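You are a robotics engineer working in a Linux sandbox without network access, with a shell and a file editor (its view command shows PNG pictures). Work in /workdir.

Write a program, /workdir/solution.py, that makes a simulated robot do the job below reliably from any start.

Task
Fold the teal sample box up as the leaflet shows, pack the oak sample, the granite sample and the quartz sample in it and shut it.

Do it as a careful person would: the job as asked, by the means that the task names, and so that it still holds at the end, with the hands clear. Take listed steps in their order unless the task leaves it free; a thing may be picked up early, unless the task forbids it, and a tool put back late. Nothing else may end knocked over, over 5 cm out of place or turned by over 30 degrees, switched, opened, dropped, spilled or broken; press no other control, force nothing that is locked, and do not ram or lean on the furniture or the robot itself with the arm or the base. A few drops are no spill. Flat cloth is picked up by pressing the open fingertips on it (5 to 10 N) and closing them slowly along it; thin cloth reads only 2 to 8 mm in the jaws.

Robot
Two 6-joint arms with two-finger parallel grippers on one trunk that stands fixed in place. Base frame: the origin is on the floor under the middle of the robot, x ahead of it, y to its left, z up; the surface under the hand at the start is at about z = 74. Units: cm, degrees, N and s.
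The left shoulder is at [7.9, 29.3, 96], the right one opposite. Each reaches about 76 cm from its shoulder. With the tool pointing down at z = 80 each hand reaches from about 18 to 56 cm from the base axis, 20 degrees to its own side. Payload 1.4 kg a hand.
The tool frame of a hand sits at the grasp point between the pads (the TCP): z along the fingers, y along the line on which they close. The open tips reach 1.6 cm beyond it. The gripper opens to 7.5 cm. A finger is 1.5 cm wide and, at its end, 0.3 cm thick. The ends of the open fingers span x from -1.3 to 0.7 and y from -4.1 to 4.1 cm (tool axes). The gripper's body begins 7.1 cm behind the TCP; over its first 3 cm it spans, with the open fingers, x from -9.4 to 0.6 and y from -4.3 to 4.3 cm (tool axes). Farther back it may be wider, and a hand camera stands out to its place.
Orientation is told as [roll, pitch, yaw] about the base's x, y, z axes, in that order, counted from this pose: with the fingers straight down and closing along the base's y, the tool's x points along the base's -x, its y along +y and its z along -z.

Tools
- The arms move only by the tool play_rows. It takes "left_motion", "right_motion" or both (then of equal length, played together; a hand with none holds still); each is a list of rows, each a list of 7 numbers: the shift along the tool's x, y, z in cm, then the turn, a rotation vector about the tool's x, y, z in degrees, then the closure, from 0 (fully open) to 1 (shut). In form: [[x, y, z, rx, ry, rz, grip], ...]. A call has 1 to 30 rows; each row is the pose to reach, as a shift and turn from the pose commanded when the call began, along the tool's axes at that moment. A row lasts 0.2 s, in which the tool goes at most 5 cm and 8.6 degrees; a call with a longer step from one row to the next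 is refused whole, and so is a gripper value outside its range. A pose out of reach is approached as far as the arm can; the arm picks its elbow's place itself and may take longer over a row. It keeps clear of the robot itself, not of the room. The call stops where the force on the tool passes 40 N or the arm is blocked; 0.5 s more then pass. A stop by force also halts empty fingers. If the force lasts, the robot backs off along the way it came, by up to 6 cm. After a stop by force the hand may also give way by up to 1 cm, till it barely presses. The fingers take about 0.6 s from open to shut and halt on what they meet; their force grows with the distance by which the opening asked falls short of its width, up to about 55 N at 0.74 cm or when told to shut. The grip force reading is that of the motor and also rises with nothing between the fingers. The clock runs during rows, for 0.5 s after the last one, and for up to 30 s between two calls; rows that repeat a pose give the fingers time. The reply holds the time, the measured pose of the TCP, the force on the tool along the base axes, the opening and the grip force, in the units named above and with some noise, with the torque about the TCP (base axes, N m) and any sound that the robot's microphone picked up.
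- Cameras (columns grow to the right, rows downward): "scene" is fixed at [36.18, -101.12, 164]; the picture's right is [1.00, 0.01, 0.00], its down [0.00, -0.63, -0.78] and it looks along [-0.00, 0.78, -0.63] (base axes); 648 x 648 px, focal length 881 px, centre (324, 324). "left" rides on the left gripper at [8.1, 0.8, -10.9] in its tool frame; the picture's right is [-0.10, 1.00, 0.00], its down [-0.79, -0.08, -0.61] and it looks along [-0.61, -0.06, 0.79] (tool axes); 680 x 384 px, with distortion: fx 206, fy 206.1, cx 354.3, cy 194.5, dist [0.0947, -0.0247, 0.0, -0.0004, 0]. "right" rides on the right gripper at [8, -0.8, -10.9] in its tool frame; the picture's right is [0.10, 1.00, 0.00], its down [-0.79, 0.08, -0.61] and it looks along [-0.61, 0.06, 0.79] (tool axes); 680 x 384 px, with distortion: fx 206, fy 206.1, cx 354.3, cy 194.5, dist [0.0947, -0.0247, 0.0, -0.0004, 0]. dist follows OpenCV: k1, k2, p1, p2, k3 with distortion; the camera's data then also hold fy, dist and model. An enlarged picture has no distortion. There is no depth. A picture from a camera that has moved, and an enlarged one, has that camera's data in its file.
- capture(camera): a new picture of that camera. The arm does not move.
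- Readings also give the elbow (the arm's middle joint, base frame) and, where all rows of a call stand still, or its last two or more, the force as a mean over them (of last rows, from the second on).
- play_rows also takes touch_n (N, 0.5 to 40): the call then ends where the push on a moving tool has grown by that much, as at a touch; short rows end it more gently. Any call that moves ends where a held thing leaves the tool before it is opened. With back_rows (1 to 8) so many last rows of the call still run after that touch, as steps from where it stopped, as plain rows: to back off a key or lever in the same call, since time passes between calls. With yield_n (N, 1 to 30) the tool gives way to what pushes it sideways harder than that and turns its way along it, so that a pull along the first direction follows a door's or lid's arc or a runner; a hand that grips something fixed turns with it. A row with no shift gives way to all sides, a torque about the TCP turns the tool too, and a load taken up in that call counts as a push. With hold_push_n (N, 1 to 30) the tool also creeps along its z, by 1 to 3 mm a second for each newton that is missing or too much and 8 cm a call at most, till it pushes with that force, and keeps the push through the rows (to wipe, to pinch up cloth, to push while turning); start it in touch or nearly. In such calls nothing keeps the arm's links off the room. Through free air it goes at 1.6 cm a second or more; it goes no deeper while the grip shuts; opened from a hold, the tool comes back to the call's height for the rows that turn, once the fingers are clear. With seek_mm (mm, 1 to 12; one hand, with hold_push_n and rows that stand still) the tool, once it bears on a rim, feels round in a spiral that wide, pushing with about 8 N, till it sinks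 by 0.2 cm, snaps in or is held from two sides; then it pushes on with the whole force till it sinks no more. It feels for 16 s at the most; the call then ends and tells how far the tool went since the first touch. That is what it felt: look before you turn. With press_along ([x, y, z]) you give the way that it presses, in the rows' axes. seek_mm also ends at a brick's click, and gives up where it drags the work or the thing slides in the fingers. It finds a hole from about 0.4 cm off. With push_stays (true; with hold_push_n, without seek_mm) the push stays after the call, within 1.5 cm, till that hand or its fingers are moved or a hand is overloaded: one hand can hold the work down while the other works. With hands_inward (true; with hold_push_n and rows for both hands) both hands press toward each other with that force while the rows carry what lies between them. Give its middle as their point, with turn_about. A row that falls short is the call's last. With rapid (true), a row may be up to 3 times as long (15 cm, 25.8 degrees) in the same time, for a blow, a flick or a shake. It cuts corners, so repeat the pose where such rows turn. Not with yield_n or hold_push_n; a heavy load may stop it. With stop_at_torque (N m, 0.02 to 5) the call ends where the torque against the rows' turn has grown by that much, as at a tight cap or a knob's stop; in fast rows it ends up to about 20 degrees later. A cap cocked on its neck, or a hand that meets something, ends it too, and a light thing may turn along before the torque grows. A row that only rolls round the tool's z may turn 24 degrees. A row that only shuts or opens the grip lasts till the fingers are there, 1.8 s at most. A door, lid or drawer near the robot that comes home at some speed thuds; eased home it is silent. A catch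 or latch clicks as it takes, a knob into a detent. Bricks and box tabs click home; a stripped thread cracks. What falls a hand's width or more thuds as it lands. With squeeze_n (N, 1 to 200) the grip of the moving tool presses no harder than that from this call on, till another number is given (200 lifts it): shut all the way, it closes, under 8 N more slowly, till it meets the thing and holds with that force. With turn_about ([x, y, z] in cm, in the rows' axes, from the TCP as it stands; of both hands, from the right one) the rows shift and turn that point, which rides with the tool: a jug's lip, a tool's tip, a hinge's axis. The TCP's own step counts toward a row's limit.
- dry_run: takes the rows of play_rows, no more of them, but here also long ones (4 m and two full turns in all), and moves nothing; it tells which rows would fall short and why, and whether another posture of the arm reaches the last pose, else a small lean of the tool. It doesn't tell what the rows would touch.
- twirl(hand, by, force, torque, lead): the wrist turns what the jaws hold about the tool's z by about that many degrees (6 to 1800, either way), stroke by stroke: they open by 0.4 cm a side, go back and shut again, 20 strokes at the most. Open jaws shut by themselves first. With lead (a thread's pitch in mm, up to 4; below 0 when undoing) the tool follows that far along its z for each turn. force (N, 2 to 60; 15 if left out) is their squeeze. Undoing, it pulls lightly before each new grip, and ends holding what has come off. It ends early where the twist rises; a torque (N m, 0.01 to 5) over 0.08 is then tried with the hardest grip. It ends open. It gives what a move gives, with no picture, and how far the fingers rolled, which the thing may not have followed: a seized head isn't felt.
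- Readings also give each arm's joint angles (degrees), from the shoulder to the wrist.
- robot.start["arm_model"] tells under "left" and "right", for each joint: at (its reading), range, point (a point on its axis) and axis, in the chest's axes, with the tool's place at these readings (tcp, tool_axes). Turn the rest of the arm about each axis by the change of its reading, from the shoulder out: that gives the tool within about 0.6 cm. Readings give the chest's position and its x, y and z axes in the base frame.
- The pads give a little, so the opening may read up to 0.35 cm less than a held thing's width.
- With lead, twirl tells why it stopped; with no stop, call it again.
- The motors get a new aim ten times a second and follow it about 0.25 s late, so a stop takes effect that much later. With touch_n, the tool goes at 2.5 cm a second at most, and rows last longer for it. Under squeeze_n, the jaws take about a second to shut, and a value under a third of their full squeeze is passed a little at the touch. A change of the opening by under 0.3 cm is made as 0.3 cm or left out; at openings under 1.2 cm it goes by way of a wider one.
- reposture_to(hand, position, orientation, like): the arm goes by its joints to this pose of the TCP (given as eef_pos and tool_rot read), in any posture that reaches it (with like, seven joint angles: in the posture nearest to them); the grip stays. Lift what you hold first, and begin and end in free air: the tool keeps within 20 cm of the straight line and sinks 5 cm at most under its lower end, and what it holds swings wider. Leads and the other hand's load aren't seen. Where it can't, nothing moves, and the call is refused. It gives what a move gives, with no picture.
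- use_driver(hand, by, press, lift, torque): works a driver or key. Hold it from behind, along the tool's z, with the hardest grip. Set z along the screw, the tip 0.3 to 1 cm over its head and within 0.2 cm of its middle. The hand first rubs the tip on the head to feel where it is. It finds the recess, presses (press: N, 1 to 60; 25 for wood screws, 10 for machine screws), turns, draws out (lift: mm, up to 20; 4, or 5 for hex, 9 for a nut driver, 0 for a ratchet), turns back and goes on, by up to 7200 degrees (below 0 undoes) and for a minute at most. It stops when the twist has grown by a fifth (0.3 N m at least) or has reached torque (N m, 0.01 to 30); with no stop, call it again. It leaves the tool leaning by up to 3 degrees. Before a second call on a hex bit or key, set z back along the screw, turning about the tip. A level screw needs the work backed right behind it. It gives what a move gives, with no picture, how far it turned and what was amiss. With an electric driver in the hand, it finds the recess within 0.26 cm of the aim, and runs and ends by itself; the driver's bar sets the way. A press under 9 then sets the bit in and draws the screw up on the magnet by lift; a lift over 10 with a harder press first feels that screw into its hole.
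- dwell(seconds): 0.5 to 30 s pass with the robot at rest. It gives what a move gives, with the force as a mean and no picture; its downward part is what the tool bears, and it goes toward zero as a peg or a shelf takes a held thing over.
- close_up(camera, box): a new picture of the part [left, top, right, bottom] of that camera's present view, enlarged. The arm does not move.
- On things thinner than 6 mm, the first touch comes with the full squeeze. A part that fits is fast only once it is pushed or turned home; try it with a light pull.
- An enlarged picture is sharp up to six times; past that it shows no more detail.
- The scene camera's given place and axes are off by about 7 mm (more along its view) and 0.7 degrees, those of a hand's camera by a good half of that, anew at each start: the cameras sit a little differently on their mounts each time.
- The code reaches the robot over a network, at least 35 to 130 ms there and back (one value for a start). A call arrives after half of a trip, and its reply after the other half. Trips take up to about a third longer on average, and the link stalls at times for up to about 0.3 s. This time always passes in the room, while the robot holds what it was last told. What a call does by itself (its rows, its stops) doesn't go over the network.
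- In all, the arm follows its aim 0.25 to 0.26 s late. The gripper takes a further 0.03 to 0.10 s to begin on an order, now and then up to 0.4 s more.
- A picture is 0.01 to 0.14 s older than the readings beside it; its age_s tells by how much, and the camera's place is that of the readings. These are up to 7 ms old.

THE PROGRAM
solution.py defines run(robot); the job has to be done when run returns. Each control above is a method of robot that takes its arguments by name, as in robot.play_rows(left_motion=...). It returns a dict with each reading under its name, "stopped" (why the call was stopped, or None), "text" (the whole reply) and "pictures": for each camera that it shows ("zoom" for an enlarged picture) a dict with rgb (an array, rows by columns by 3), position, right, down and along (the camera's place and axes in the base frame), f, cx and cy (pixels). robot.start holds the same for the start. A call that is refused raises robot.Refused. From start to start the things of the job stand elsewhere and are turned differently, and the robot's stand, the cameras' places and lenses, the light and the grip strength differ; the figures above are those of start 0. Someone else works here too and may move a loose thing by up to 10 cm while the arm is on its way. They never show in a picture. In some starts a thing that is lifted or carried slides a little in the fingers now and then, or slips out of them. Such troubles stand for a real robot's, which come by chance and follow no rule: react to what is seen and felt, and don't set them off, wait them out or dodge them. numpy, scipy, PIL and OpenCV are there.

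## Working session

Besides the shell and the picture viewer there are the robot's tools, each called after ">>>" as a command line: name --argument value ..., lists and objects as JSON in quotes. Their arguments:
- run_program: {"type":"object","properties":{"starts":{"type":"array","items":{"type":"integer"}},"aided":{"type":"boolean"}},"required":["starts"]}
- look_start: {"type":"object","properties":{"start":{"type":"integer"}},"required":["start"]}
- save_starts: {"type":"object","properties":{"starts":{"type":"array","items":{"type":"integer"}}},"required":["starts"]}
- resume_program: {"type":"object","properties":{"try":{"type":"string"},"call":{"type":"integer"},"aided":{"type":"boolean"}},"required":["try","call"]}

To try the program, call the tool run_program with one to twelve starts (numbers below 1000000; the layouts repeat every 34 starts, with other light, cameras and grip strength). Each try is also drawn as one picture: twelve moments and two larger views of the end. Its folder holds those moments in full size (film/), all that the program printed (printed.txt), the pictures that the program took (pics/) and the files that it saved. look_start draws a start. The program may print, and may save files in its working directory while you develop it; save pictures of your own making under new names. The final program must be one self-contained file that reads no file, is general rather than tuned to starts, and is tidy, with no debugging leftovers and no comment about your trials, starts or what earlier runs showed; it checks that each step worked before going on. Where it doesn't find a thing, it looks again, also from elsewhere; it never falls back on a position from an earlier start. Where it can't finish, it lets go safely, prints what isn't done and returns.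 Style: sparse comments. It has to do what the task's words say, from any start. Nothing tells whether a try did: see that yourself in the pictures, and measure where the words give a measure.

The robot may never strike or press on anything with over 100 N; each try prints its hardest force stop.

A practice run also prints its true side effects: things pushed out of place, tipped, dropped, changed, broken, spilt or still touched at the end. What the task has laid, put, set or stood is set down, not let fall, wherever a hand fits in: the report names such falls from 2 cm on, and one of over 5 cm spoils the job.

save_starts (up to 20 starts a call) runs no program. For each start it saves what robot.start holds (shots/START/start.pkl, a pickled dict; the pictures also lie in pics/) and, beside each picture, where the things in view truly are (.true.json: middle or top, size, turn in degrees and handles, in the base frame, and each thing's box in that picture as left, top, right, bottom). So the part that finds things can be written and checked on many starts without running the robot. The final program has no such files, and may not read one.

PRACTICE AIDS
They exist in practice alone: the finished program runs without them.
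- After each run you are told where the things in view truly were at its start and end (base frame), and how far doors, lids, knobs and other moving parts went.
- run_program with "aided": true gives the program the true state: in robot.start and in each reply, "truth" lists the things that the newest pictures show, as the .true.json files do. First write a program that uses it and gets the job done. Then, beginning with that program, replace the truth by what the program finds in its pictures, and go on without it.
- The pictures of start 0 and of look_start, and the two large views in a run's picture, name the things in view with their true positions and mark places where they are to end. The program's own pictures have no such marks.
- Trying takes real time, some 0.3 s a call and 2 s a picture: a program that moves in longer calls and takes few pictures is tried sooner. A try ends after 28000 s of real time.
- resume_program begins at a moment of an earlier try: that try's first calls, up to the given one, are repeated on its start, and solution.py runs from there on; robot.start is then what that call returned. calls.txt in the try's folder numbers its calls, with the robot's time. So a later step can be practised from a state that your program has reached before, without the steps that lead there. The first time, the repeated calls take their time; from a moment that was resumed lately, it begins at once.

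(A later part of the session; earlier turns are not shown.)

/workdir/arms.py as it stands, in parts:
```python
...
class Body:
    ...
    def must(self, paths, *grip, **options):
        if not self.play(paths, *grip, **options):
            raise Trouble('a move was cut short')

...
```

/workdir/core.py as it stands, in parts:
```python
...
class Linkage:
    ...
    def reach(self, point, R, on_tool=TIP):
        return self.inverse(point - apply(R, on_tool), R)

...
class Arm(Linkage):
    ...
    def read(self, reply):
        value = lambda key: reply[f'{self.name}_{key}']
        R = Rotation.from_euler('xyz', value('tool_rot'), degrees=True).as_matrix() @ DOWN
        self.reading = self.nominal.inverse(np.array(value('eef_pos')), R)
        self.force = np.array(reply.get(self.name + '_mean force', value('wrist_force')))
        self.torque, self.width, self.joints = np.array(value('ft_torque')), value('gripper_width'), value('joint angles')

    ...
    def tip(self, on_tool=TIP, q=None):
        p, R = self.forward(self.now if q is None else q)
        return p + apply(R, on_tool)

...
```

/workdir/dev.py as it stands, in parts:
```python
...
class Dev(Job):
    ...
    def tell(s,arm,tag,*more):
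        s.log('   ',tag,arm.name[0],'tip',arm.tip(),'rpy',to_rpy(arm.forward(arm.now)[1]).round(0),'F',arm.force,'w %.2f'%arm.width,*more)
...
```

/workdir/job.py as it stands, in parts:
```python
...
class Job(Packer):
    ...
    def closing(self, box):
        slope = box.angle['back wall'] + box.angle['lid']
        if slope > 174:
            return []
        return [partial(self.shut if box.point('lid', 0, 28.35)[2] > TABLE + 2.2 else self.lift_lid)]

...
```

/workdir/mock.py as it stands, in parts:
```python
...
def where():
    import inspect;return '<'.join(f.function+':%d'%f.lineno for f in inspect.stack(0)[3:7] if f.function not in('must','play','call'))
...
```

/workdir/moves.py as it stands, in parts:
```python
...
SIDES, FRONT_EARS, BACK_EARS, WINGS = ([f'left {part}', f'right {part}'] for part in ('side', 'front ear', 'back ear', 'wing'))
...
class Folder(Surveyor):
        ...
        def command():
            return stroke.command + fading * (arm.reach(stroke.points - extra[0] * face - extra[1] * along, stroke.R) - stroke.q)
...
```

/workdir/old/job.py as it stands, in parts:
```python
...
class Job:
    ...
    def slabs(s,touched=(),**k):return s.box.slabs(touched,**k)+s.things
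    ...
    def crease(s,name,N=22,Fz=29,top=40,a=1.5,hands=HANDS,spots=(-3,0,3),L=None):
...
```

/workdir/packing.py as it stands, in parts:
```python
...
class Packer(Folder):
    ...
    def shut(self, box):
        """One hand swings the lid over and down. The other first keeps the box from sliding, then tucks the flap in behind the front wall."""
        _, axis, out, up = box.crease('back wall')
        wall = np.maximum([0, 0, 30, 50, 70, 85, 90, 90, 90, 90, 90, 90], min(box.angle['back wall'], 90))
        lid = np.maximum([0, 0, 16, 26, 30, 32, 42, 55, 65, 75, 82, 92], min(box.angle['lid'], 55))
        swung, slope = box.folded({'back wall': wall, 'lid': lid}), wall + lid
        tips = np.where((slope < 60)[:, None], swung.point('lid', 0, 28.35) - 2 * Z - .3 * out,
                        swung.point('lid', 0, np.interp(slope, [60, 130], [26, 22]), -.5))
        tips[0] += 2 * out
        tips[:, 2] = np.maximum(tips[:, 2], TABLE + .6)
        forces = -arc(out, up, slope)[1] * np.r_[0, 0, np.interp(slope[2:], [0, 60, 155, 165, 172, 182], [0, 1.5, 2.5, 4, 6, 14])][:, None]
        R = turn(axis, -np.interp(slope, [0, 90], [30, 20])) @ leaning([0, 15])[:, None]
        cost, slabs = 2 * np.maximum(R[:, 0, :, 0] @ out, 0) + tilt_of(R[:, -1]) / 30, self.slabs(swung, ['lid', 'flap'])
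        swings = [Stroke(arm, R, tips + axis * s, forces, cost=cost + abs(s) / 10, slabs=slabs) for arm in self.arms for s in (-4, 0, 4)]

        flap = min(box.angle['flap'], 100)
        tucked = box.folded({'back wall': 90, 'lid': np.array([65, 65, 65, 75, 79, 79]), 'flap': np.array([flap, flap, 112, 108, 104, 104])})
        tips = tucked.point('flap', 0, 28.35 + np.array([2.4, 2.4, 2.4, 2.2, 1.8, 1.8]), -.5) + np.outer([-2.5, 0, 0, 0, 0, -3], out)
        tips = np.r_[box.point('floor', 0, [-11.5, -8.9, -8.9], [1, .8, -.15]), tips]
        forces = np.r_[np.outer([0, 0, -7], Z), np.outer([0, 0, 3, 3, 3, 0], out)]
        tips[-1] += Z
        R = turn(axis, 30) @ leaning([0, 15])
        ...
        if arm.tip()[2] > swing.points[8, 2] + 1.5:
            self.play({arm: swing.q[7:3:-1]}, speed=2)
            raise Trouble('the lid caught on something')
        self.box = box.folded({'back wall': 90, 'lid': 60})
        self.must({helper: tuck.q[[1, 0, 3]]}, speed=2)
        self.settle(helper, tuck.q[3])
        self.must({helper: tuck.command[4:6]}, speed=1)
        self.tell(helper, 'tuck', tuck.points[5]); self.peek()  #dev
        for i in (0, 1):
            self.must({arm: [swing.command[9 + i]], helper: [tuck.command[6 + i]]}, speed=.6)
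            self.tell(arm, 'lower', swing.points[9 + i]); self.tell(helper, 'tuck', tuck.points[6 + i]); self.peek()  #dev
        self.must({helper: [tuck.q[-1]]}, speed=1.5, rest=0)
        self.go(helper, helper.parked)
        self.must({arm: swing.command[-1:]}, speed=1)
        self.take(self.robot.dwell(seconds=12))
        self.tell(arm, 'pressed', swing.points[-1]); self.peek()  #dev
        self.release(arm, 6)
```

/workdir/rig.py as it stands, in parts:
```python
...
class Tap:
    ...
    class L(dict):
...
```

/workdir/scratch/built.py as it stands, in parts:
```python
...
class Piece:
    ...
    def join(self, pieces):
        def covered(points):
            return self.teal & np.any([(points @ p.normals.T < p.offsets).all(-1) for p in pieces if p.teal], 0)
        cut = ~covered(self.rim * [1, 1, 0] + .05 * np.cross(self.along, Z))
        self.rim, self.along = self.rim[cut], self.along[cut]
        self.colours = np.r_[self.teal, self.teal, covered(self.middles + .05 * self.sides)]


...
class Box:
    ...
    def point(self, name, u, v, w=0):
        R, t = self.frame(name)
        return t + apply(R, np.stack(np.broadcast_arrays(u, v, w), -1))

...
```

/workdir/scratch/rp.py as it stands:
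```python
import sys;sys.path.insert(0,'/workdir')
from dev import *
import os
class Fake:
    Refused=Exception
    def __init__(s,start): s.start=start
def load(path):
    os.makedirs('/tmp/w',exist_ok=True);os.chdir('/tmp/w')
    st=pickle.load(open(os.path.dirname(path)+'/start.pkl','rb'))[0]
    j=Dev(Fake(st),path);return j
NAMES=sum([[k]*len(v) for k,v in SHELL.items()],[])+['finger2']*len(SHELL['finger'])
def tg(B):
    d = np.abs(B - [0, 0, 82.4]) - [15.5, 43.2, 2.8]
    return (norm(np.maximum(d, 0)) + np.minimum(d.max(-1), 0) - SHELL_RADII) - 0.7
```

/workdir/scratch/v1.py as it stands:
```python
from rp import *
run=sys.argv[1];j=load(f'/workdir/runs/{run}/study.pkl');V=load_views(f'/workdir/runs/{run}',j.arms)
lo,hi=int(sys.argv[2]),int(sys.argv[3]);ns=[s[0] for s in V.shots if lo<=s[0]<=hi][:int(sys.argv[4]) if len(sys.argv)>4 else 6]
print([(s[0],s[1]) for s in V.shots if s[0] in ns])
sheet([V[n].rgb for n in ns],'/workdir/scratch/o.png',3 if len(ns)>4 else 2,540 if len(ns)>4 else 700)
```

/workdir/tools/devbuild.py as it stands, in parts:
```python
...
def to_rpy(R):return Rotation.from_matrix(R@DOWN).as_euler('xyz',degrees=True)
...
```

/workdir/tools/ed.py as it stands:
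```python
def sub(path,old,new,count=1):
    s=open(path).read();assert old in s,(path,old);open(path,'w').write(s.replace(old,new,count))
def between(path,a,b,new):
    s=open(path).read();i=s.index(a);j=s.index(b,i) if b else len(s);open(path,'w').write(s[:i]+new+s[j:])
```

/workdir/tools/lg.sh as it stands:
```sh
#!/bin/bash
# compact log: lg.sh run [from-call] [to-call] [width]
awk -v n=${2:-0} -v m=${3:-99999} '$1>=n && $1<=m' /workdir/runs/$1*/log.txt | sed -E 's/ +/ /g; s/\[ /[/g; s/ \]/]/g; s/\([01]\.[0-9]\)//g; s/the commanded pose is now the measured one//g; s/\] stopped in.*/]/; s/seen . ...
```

View /workdir/scratch/o.png

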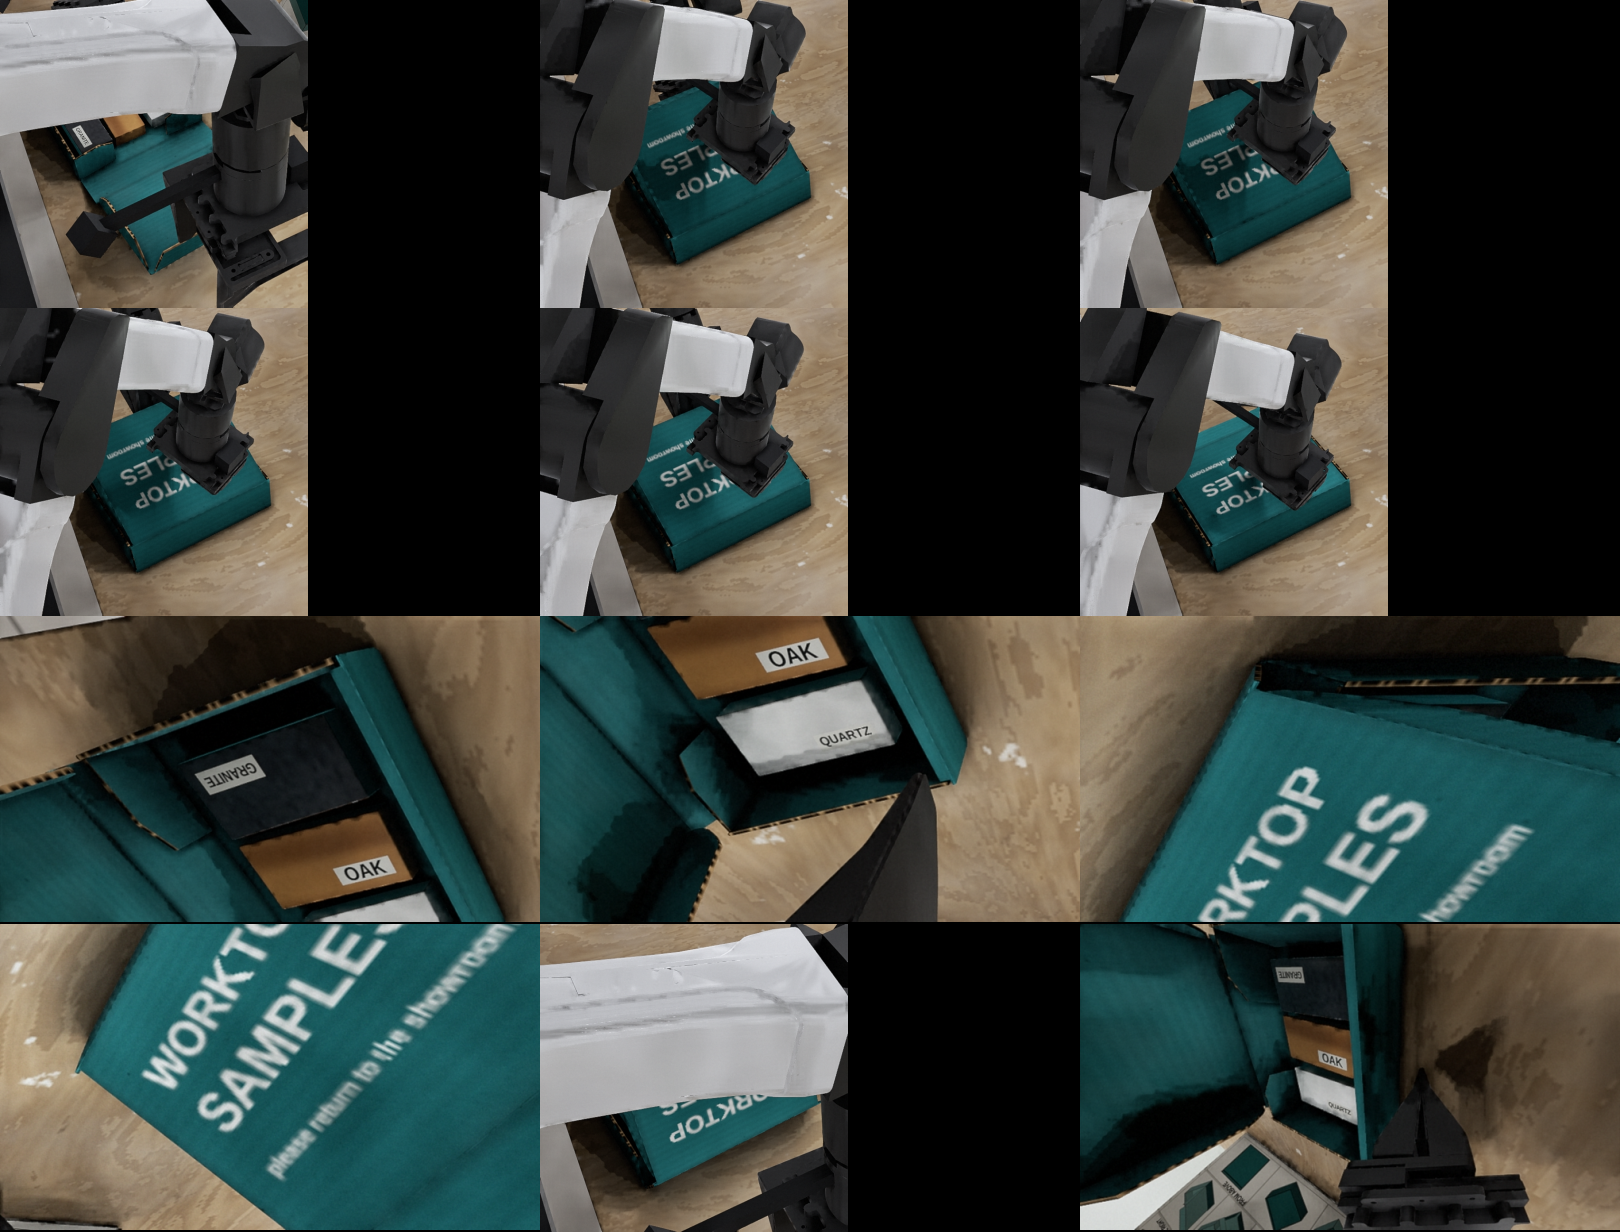

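```bash
cd /workdir; for f in runs/10[02]_*/log.txt runs/09[04]_*/log.txt; do echo -n "${f:5:12} "; grep -A8 -m1 swung $f | grep -E " (tuck|lower) " | sed -E 's/ +/ /g; s/\[ /[/g; s/rpy[^F]*//; s/w 0.00//' | python -c "
import sys,re
o=[]
for l in sys.stdin:
    v=[list(map(float,x.split())) for x in re.findall(r'\[([^\]]*)\]',l)];s=1 if ' tuck l' in l or ' lower r' in l else -1
    o.append('%s in%.1f dz%.1f F%.0f,%.0f'%(l.split()[1][0],-s*(v[0][1]-v[2][1]),v[0][2]-v[2][2],s*v[1][1],v[1][2]))
print(' | '.join(o))"; done; grep -h "seen" runs/10[02]_start{153,160,171,177,184,193,196,199,203}/log.txt 2>/dev/null | grep -E "bw (8|9)" | sed -E 's/\([01]\.[0-9]\)//g' | awk '{print $1,$3,$(NF-9),$(NF-8),$(NF-7),$(NF-6),$(NF-1),$NF}' | tr '\n' ';'; cd scratch; python v1.py 102_start181 1017 1024 4
```

```text
100_start141 t in0.6 dz1.2 F4,5 | l in0.2 dz0.9 F-2,5 | t in0.3 dz0.9 F5,3 | l in0.3 dz1.4 F-3,8 | t in0.1 dz0.5 F4,0
100_start153 t in-0.0 dz0.3 F3,1 | l in0.2 dz0.3 F-0,3 | t in0.4 dz0.6 F2,0 | l in0.1 dz0.4 F-1,6 | t in0.4 dz0.3 F3,-2
100_start156 
100_start160 t in-0.4 dz-0.3 F3,-1 | l in0.2 dz0.6 F-1,4 | t in0.2 dz0.1 F1,-0 | l in0.4 dz0.5 F-1,6 | t in0.2 dz-0.1 F2,-1
102_start171 t in-0.3 dz-0.4 F2,-2 | l in0.3 dz0.7 F-2,4 | t in0.1 dz0.1 F1,-0 | l in0.3 dz0.2 F-0,4 | t in0.2 dz0.2 F2,-0
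102_start177 t in-0.1 dz0.4 F3,1 | l in0.2 dz0.1 F-0,3 | t in0.5 dz0.6 F2,1 | l in0.3 dz0.3 F-0,6 | t in0.4 dz0.3 F3,-1
102_start181 t in-0.6 dz-0.4 F3,-2 | l in-0.0 dz0.7 F-2,5 | t in-0.1 dz0.0 F1,-1 | l in-0.0 dz1.1 F-2,9 | t in-0.1 dz-0.3 F2,-3
102_start184 t in0.1 dz0.2 F1,-0 | l in0.0 dz0.4 F0,2 | t in0.5 dz0.7 F2,1 | l in0.0 dz0.6 F-0,6 | t in0.5 dz0.3 F2,-2
102_start193 t in0.2 dz0.3 F1,0 | l in0.2 dz0.2 F-1,3 | t in0.5 dz0.6 F1,0 | l in0.2 dz0.4 F-0,5 | t in0.5 dz0.4 F2,-0
102_start196 t in0.1 dz0.3 F2,0 | l in0.1 dz0.2 F-0,2 | t in0.4 dz0.5 F2,1 | l in0.1 dz0.3 F-1,5 | t in0.2 dz0.3 F3,-1
102_start199 t in0.1 dz0.1 F2,1 | l in0.3 dz0.1 F-1,2 | t in0.4 dz0.5 F2,1 | l in0.4 dz0.4 F-1,5 | t in0.3 dz0.3 F2,-1
102_start203 t in0.1 dz0.3 F1,1 | l in0.0 dz0.5 F-0,2 | t in0.4 dz0.8 F2,0 | l in0.0 dz0.5 F1,5 | t in0.3 dz0.4 F2,-1
090_start119 
090_start120 t in0.0 dz0.2 F2,0 | l in0.0 dz0.3 F0,2 | t in0.2 dz0.6 F3,1 | l in0.0 dz0.4 F-0,5
090_start132 
090_start133 
094_start102 t in-0.8 dz-0.3 F4,-3 | l in0.2 dz0.7 F-2,5 | t in0.0 dz0.1 F2,-1 | l in0.3 dz0.2 F-0,5
094_start112 t in0.1 dz0.4 F3,0 | l in0.2 dz0.0 F-1,3 | t in0.5 dz0.6 F2,0 | l in0.3 dz0.1 F-1,6
094_start118 
094_start119 
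094_start132 
094_start133 
986 0.69 bw 89 l 92 f 62;993 0.71 bw 88 l 93 f 60;844 0.81 bw 88 l 97 f 63;851 0.83 bw 87 l 98 f 63;776 0.65 bw 87 l 87 f 27;790 0.67 bw 88 l 87 f 13;797 0.65 bw 87 l 88 f 12;999 0.88 bw 87 l 92 f 47;1006 0.90 bw 87 l 92 f 49;834 0.81 bw 85 l 92 f 38;841 0.85 bw 87 l 89 f 45;984 0.87 bw 88 l 91 f 55;991 0.87 bw 88 l 91 f 58;953 0.83 bw 88 l 94 f 64;960 0.84 bw 88 l 93 f 63;794 0.74 bw 87 l 88 f 27;801 0.79 bw 85 l 91 f 38;1134 0.87 bw 87 l 95 f 67;1141 0.89 bw 86 l 94 f 68;[(1017, None), (1019, None), (1024, None)]
```

View /workdir/scratch/o.png

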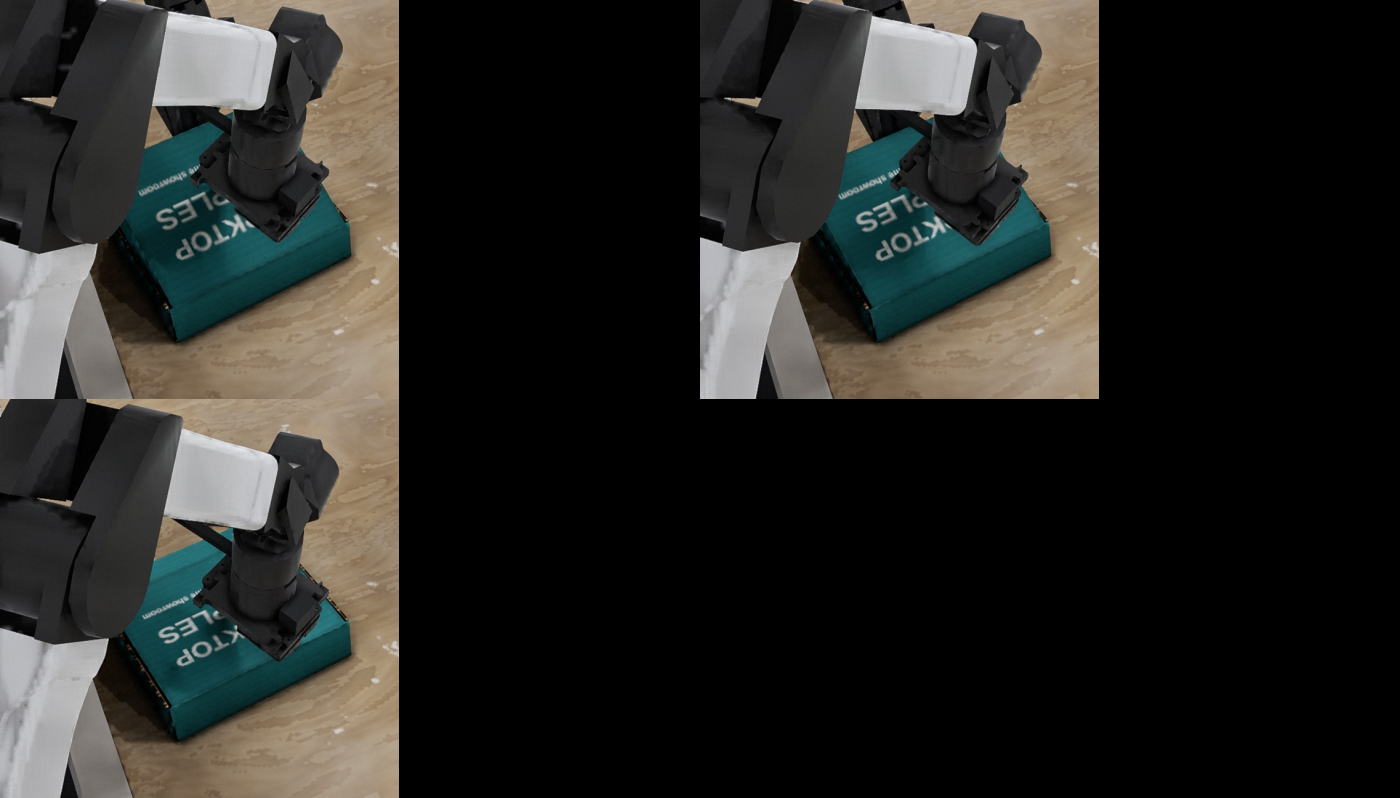

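```bash
cd /workdir; python - <<'E'
import sys;sys.path.insert(0,'tools')
from ed import *
between('packing.py',"        tips = np.where((slope < 60)[:, None]","        tips[0] += 2 * out",'''        if box.angle['lid'] > 35:
            # A lid that has sprung open is first pushed at its hinge, or its wings would catch on the back ears
            by_edge, edge, lever = np.arange(12) < 6, 13.06, np.r_[[14] * 7, 18, [22] * 4]
        else:
            by_edge, edge, lever = slope < 60, 28.35, np.interp(slope, [60, 130], [26, 22])
        tips = np.where(by_edge[:, None], swung.point('lid', 0, edge) - 2 * Z - .3 * out, swung.point('lid', 0, lever, -.5))
''')
sub('packing.py',"self.slabs(swung, ['lid', 'flap'])\n        swings","self.slabs(swung, ['back wall', 'lid', 'flap', *BACK_EARS])\n        swings")
between('packing.py',"        for i in (0, 1):\n            self.must({arm: [swing.command[9 + i]]","        self.must({helper: [tuck.q[-1]]}","        self.lower_lid(swing, tuck, out)\n")
s=open('packing.py').read().rstrip('\n')+'''

    def lower_lid(self, swing, tuck, inward):
        """Brings lid and flap down together. If the flap lands on the front wall, lifts them again and tucks it deeper."""
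        arm, helper, extra = swing.arm, tuck.arm, 0
        for depth in (.15, .65, 1.15):
            extra += np.clip(depth - (helper.tip() - tuck.points[5]) @ inward, 0, 1)
            pushed = tuck.command + helper.reach(tuck.points + extra * inward, tuck.R) - tuck.q
            for i in range(3):
                self.must({arm: [swing.command[8 + i]], helper: [pushed[5 + i]]}, speed=.6)
                self.tell(arm, 'lower', swing.points[8 + i]); self.tell(helper, 'tuck', tuck.points[5 + i])  #dev
            if arm.tip()[2] < swing.points[10, 2] + .85 or depth > 1:
                return
            self.must({arm: [swing.command[8]], helper: [pushed[5]]}, speed=.6)
'''
open('packing.py','w').write(s)
sub('job.py',"        slope = box.angle['back wall'] + box.angle['lid']\n        if slope > 174:","        if box.angle['back wall'] + box.angle['lid'] > 166:")
E
cat > scratch/s1.py <<'E'
from rp import *
for p in ('100_start141/c801','102_start181/c1000','102_start181/c1035','100_start141/c834','102_start181/c1075'):
    j=load(f'/workdir/runs/{p}.pkl');t=time.time();m=j.shut(j.box);g=next(m);L=m.gi_frame.f_locals
    if 'tuck' not in L:print(p,g,[s.margin for s in L['swings']]);continue
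    tk=L['tuck'];sw=L['swing'];H,_,out,up=j.box.crease('back wall')
    print(p,'%.1f %.1f %.1f'%(g,sw.margin,tk.margin),tk.arm.name,to_rpy(tk.R[0]),to_rpy(sw.R[8]),((sw.points-H)@np.c_[out,up]).round(1).tolist())
E
cd scratch; python s1.py; cd ..; bash tools/lg.sh 102_start203 700 790 150 | grep -E "down|gate|trouble|hold" | head -24
```

```text
100_start141/c801 1.4 1.4 1.7 right [ 29.4   6.3 -18.3] [-22.   22.9  13.3] [[21.3, 2.2], [19.3, 2.2], [14.6, 11.5], [6.6, 15.3], [0.3, 15.2], [-3.5, 13.7], [-5.6, 11.9], [-7.0, 10.4], [-7.9, 9.1], [-8.5, 7.7], [-8.8, 6.6], [-9.0, 5.1]]
102_start181/c1000 1.5 1.5 1.7 left [-29.4   6.2  18.4] [  7.9  18.4 -58.7] [[21.3, 2.8], [19.3, 2.8], [14.6, 11.5], [6.6, 15.3], [0.3, 15.2], [-3.5, 13.7], [-5.6, 11.9], [-7.0, 10.4], [-7.9, 9.1], [-8.5, 7.7], [-8.8, 6.6], [-9.0, 5.1]]
102_start181/c1035 1.7 1.8 1.7 left [-29.5   5.9  18.5] [ 32.4   7.  -19.7] [[4.7, 1.9], [2.7, 1.9], [2.7, 1.9], [2.7, 1.9], [1.4, 2.6], [0.1, 2.9], [-0.4, 5.9], [-3.8, 8.2], [-7.9, 9.1], [-8.5, 7.7], [-8.8, 6.6], [-9.0, 5.1]]
100_start141/c834 1.6 1.6 1.8 right [ 26.3  -5.3 -24.8] [-14.6  13.8  38.2] [[4.4, 2.1], [2.4, 2.1], [2.4, 2.1], [2.4, 2.1], [1.4, 2.6], [0.1, 2.9], [-0.4, 5.9], [-3.8, 8.2], [-7.9, 9.1], [-8.5, 7.7], [-8.8, 6.6], [-9.0, 5.1]]
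102_start181/c1075 1.7 1.7 1.7 left [-29.5   5.7  18.5] [ 32.3  14.  -16.3] [[5.9, 0.6], [3.9, 0.6], [3.9, 0.6], [2.9, 1.8], [1.4, 2.6], [0.1, 2.9], [-0.4, 5.9], [-3.8, 8.2], [-7.9, 9.1], [-8.5, 7.7], [-8.8, 6.6], [-9.0, 5.1]]
715 hold l tip [44. 14.6 73.7] rpy [7. 12. 91.] F [-1. -0.3 17.9] w 0.00 [43.8 14.2 74.3]
720 down r tip [27.8 16.2 74.4] rpy [-15. -6. 101.] F [-0.7 -0.7 3.9] w 0.00 [27.9 16.1 74.1]
721 gate r tip [31.9 14.1 76.1] rpy [-16. -3. 100.] F [-6.3 1.4 -0.1] w 0.00 90.0 [-0.3 -0.7]
722 gate r tip [31.9 14.1 76.] rpy [-14. -4. 101.] F [-7.6 -1.4 -1.2] w 0.00 105.0 [0.1 -0.9]
723 gate r tip [32. 14.1 75.9] rpy [-13. -5. 100.] F [-8. -0.3 1.9] w 0.00 120.0 [0.4 -1.2]
724 gate r tip [32. 14.1 75.8] rpy [-13. -5. 101.] F [-8.6 1.3 2.7] w 0.00 120.0 [0.4 -1.2]
725 gate r tip [32.2 13.9 75.6] rpy [-12. -5. 101.] F [-9.5 1.6 3.9] w 0.00 120.0 [0.1 -1.3]
726 gate r tip [32.2 14. 74.8] rpy [-11. -6. 101.] F [-8.9 2.3 3.8] w 0.00 135.0 [-0.1 -2.2]
726 trouble: the finger slid down to the crease
747 hold l tip [46.1 15.9 73.7] rpy [0. -0. 90.] F [0.9 -0.7 15.5] w 0.00 [46.3 15.6 74.3]
752 down r tip [29.8 15.6 74.3] rpy [-16. 0. 120.] F [-1.6 -2.7 3.1] w 0.00 [29.9 15.7 74.1]
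753 gate r tip [33.4 13.7 75.7] rpy [-15. 2. 120.] F [-4.6 1.8 -0.4] w 0.00 90.0 [-0.2 -1.1]
754 gate r tip [33.8 13.4 75.6] rpy [-15. 2. 120.] F [-7.2 0.6 1.2] w 0.00 105.0 [-0.2 -1.2]
755 gate r tip [34. 13.2 75.4] rpy [-14. 1. 120.] F [-6.3 1.9 1.] w 0.00 120.0 [-0.2 -1.3]
756 gate r tip [34. 13.1 75.2] rpy [-13. -0. 120.] F [-6.6 0.4 3.3] w 0.00 135.0 [-0. -1.8]
757 gate r tip [33.9 12.8 74.3] rpy [-11. -1. 121.] F [-4.4 2.6 3.7] w 0.00 150.0 [-0.6 -2.6]
757 trouble: the finger slid down to the crease
778 hold l tip [47.9 12.5 73.7] rpy [8. 12. 91.] F [0.3 0.1 18.8] w 0.00 [48.1 12.3 74.3]
783 down r tip [31.8 13.3 74.4] rpy [-11. 12. 139.] F [-1.5 -2.4 2.7] w 0.00 [31.7 12.9 74.1]
784 gate r tip [35.3 11.2 76.] rpy [-10. 14. 139.] F [-5.5 1.4 1.8] w 0.00 90.0 [-0.1 -0.8]
785 gate r tip [35.6 11. 75.9] rpy [-10. 13. 139.] F [-6.2 2.6 0.8] w 0.00 105.0 [0.1 -1.]
786 gate r tip [35.6 11. 75.5] rpy [-9. 11. 140.] F [-6. 2.7 2.5] w 0.00 120.0 [0.3 -1.5]
787 gate r tip [35.6 11. 75.2] rpy [-8. 11. 140.] F [-9.4 1.9 3.7] w 0.00 120.0 [0.1 -1.8]
787 trouble: the finger slid down to the crease
```

```bash
cd /workdir; ls; wc -l *.py; cat tools/build.py; cat job.py
```

```text
__pycache__
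ak.py
arms.py
box.py
core.py
dev.py
exp.py
job.py
kin.py
lib.py
log.pkl
mock.py
moves.py
old
packing.py
pics
probes.pkl
rig.py
room.py
runs
scratch
shots
sight.py
solution.py
start0
survey.py
tools
    56 ak.py
   227 arms.py
   127 box.py
   287 core.py
    52 dev.py
    14 exp.py
   216 job.py
    32 kin.py
     5 lib.py
    67 mock.py
   350 moves.py
   223 packing.py
    43 rig.py
   109 room.py
   178 sight.py
  1960 solution.py
   177 survey.py
  4123 total
"""Concatenates the modules into a self-contained program.  python tools/build.py [out]"""
import re,sys
out=[]
for name in 'core box sight room arms survey moves packing job'.split():
    lines=[l for l in open(f'/workdir/{name}.py').read().split('\n') if not l.rstrip().endswith('#dev') and not re.match(r'from \w+ import \*',l)]
    out.append('\n'.join(lines).strip('\n'))
open(sys.argv[1] if len(sys.argv)>1 else '/workdir/solution.py','w').write('\n\n\n'.join(out)+'\n')
from packing import *

# ---- The job

STARTED = 11


class Job(Packer):
    def carry_out(self, move):
        try:
            next(move, None)
        except Trouble as trouble:
            self.log('trouble:', trouble)  #dev
            self.let_go()
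        self.survey()
        if self.lost:
            self.find_samples(self.lost)
            self.lost = []

    def let_go(self):
        for arm in sorted(self.arms, key=lambda arm: arm is self.holder):
            if not arm.at(arm.parked) and not arm.at(arm.aside):
                self.release(arm, 5, 0 if arm.width > .15 else None)

    def fits(self, poses, outline):
        """Whether the box lies safely on the table, clear of the robot and the leaflet."""
        points = placed(outline, poses)
        return (points[..., 0].mean(-1) > self.edge + 4) & (points[..., 0].min(-1) > 10) & (self.leaflet_gap(points) > .8)

    def stations(self, handy):
        """Poses for the box, those like the handy one first. That one is meant for a box with its lid to the left."""
        x, y, yaw = handy
        if cosd(self.box.pose[2]) < 0:
            y, yaw = -y, 180 - yaw
        offsets = grid(np.arange(-12, 14, 1.5), np.arange(-24, 25, 3), np.arange(-60, 61, 7.5))
        poses = [x, y, self.box.pose[2] + wrap(yaw - self.box.pose[2])] + offsets[np.argsort(norm(offsets / [1, 2, 6]))]
        return poses[self.fits(poses, self.outline)]

    def work(self, what, pending, handy):
        """Makes moves until none is pending; slides the box elsewhere when they are too tight, or keep failing, where it stands."""
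        before = None
        for _ in range(36):
            moves = pending(self.box)
            if not moves:
                return
            if before != (before := [(move.func, move.keywords.get('name')) for move in moves]):
                enough, visited, failed, tries = .5, [], [], 0
                for arm in self.arms:
                    arm.tried = []
            plans = [move(self.box) for move in moves]
            margins = [next(plan) for plan in plans]
            self.log(what, [(move.func.__name__, move.keywords.get('name')) for move in moves], np.array(margins))  #dev
            plan, stay = plans[np.argmax(margins)], max(margins) > enough
            if stay and tries > 1 + len(failed):
                failed, tries = failed + [self.box.pose], 0
                promise, pose = self.station(moves, handy, visited, failed)
                stay = promise < min(.5, max(margins) - .2)
            elif not stay:
                promise, pose = self.station(moves, handy, visited, [])
                enough = max(min(.5, promise - .3) - .1 * len(visited), -.3)
                stay = max(margins) > enough
            if stay:
                tries += plan.__name__ != 'drag'
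                self.carry_out(plan)
            elif pose is None:
                raise Trouble(f'{what}: no place was found for it')
            else:
                visited, tries = visited + [pose], 0
                self.bring_box(pose)
        if pending(self.box):
            raise Trouble(what)

    def station(self, moves, handy, visited, failed):
        """The margin that the best untried pose of the box promises, and that pose."""
        found = []
        for pose in self.stations(handy)[:500]:
            if any(np.allclose(pose, old) for old in visited) or any(norm((pose - old) / [2.5, 4, 10]) < 1 for old in failed):
                continue
            margins = np.array([next(move(self.box.moved(pose))) for move in moves])
            if found or margins.max() > -.1:
                found.append((min(margins.max(), 1.2) + .3 * (margins > .7).sum() - .02 * len(found), margins.max(), pose))
            if len(found) > (5 if any(f[0] > 1.3 for f in found) else 60):
                break
        self.log('station', *max(found, key=lambda f: f[0], default=[]), len(found))  #dev
        return max(found, key=lambda f: f[0], default=(0, -1, None))[1:]

    def way_to(self, goal):
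        """The next pose on the way to the goal, and a panel to slide the box by."""
        box, outline = self.box, self.outline
        names = [name for name in SIDES + ['inner wall', 'flap'] if name in SIDES or box.angle['front wall'] < 10]
        for raised in (True, False):
            for share, back in ((1, 0), (.6, 0), (.5, 3), (.3, 0), (.5, 6), (0, 4)):
                pose = box.pose + share * (goal - box.pose) - [back, 0, 0]
                if self.leaflet_gap(placed(outline, np.linspace(box.pose, pose, 6)[1:])).min() < 0:
                    continue
                options = []
                for name in names:
                    if (box.angle[name] > STARTED) == raised:
                        margin = next(self.slide(box if raised else box.folded({name: 20}), name, pose))
                        options.append((min(margin, 1 if raised else next(self.crease(box, name)), 1) + box.angle[name] / 900, name))
                if options and max(options)[0] > .1:
                    return pose, max(options)[1]
        return None, None

    def bring_box(self, goal):
        for _ in range(10):
            pose, name = self.way_to(goal)
            if name is None:
                return
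            path = placed(self.outline, np.r_[np.linspace(self.box.pose, pose, 6), [goal]])
            in_way = [sample for sample, at in self.loose.items() if sample_gap(at, path[1:-1]).min() < 1 or sample_gap(at, path[-1]) < 3]
            self.log('bring', pose, name, in_way)  #dev
            if in_way:
                self.put_aside(in_way[0], path.reshape(-1, 3))
                continue
            move = self.slide(self.box, name, pose) if self.box.angle[name] > STARTED else self.crease(self.box, name)
            next(move)
            self.carry_out(move)
            if norm((self.box.pose - goal) / [1, 1.5, 4]) < 1.5:
                return

    def put_aside(self, name, taken):
        places, around = self.places, placed(rectangle(7, 4.5, 0), self.places)
        others = np.concatenate([taken] + self.others(name))
        gaps = np.array([sample_gap(place, others) for place in places])
        free = (gaps > 5) & (self.leaflet_gap(around) > 3) & (around[..., 0].min(-1) > self.edge)
        cost = (norm(places[:, :2] - self.loose[name][:2]) / 40 - np.minimum(gaps, 16) / 6 - np.minimum(np.abs(places[:, 1]), 48) / 15
                - np.minimum(places[:, 0], 30) / 4)[free]
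        chosen = np.argsort(cost)[:150]
        if not len(chosen) or next(move := self.fetch(self.box, name, places[free][chosen], cost[chosen])) < 0:
            raise Trouble(f'the {name} sample is in the way')
        self.carry_out(move)
        self.log('aside', name, self.loose[name])  #dev

    def bends(self, names, least, top, dwell=.5):
        def pending(box):
            return [partial(self.tuck_ear, name=name, top=top, dwell=dwell) if kind(name) == 'ear' else
                    partial(self.sweep, name=name, top=top, dwell=dwell) if box.angle[name] > STARTED else partial(self.crease, name=name)
                    for name in names if box.angle[name] < least]
        return pending

    def front_wall(self, box):
        if box.angle['front wall'] > 80 and box.angle['wall top'] > 45:
            return [partial(self.latch)] if not self.pressed else [] if self.clicked else [partial(self.roll)]
        if box.angle['front wall'] < STARTED and (ears := self.bends(FRONT_EARS, 84, 155)(box)):
            return ears
        if box.angle['inner wall'] < STARTED and box.angle['front wall'] < STARTED:
            return [partial(self.crease, name='inner wall')]
        leaning = [name for name in SIDES if box.angle[name] < 89.5 and name not in self.squared]
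        return [partial(self.square, name=name) for name in leaning] or [partial(self.roll)]

    def square(self, box, name):
        """Sets a side upright, so that its ear lies low enough for the front wall to roll over it."""
        move = self.slide(box, name, angle=93)
        yield next(move)
        next(move, None)
        self.squared.add(name)

    def fold(self):
        self.work('raising the sides', self.bends(SIDES, 88.5, 160, 4), (39, 0, 22))
        self.mark('sides')  #dev
        self.work('turning the front ears in', self.bends(FRONT_EARS, 84, 155), (38, 0, 0))
        self.mark('ears')  #dev
        self.work('rolling the front wall', self.front_wall, (39, 2, 10))
        self.mark('wall')  #dev
        self.work('turning the back ears in', self.bends(BACK_EARS, 84, 155), (38, 0, -5))
        self.work('raising the wings', self.bends(WINGS, 86, 160), (35, -8, -18))
        self.work('raising the flap', self.bends(['flap'], 62, 128), (35, -8, -18))
        self.work('turning the back ears in again', self.bends(BACK_EARS, 85, 155), (38, 0, -5))
        self.mark('folded')  #dev

    def packing(self, box):
        slots = in_room(box, SLOTS)
        for name, pose in list(self.loose.items()):
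            for i, slot in enumerate(slots):
                if name in self.laid and (apart(slot, pose) < [3.5, 1.3, 12]).all():
                    self.packed[name] = i
                    del self.loose[name]
        free = [i for i in range(len(slots)) if i not in self.packed.values()]
        return [partial(self.pack, name=name, slots=[0] if 0 in free else free) for name in SAMPLES if name in self.loose][:1]

    def pack(self, box, name, slots):
        move = self.fetch(box, name, in_room(box, SLOTS[slots]))
        return move if self.support(box) > 0 else iter([-1])

    def closing(self, box):
        if box.angle['back wall'] + box.angle['lid'] > 166:
            return []
        return [partial(self.shut if box.point('lid', 0, 28.35)[2] > TABLE + 2.2 else self.lift_lid)]

    def finish(self):
        self.fold()
        self.find_samples(SAMPLES)
        self.work('packing the samples', self.packing, (38, -2, -5))
        self.mark('packed')  #dev
        for _ in range(3):
            self.work('shutting the lid', self.closing, (38, -2, -5))
            self.take(self.robot.dwell(seconds=20))
            self.stirred, self.likely = [LID], LID[-3:]
            self.survey()
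            if not self.closing(self.box):
                return
        raise Trouble('the lid does not stay shut')


def run(robot):
    job = Job(robot)
    try:
        job.study()
        job.finish()
        print('The box is folded, packed and shut.')
    except (Trouble, robot.Refused) as trouble:
        print('Not done:', trouble)
        with suppress(Trouble, robot.Refused):
            job.let_go()
            job.park()
```

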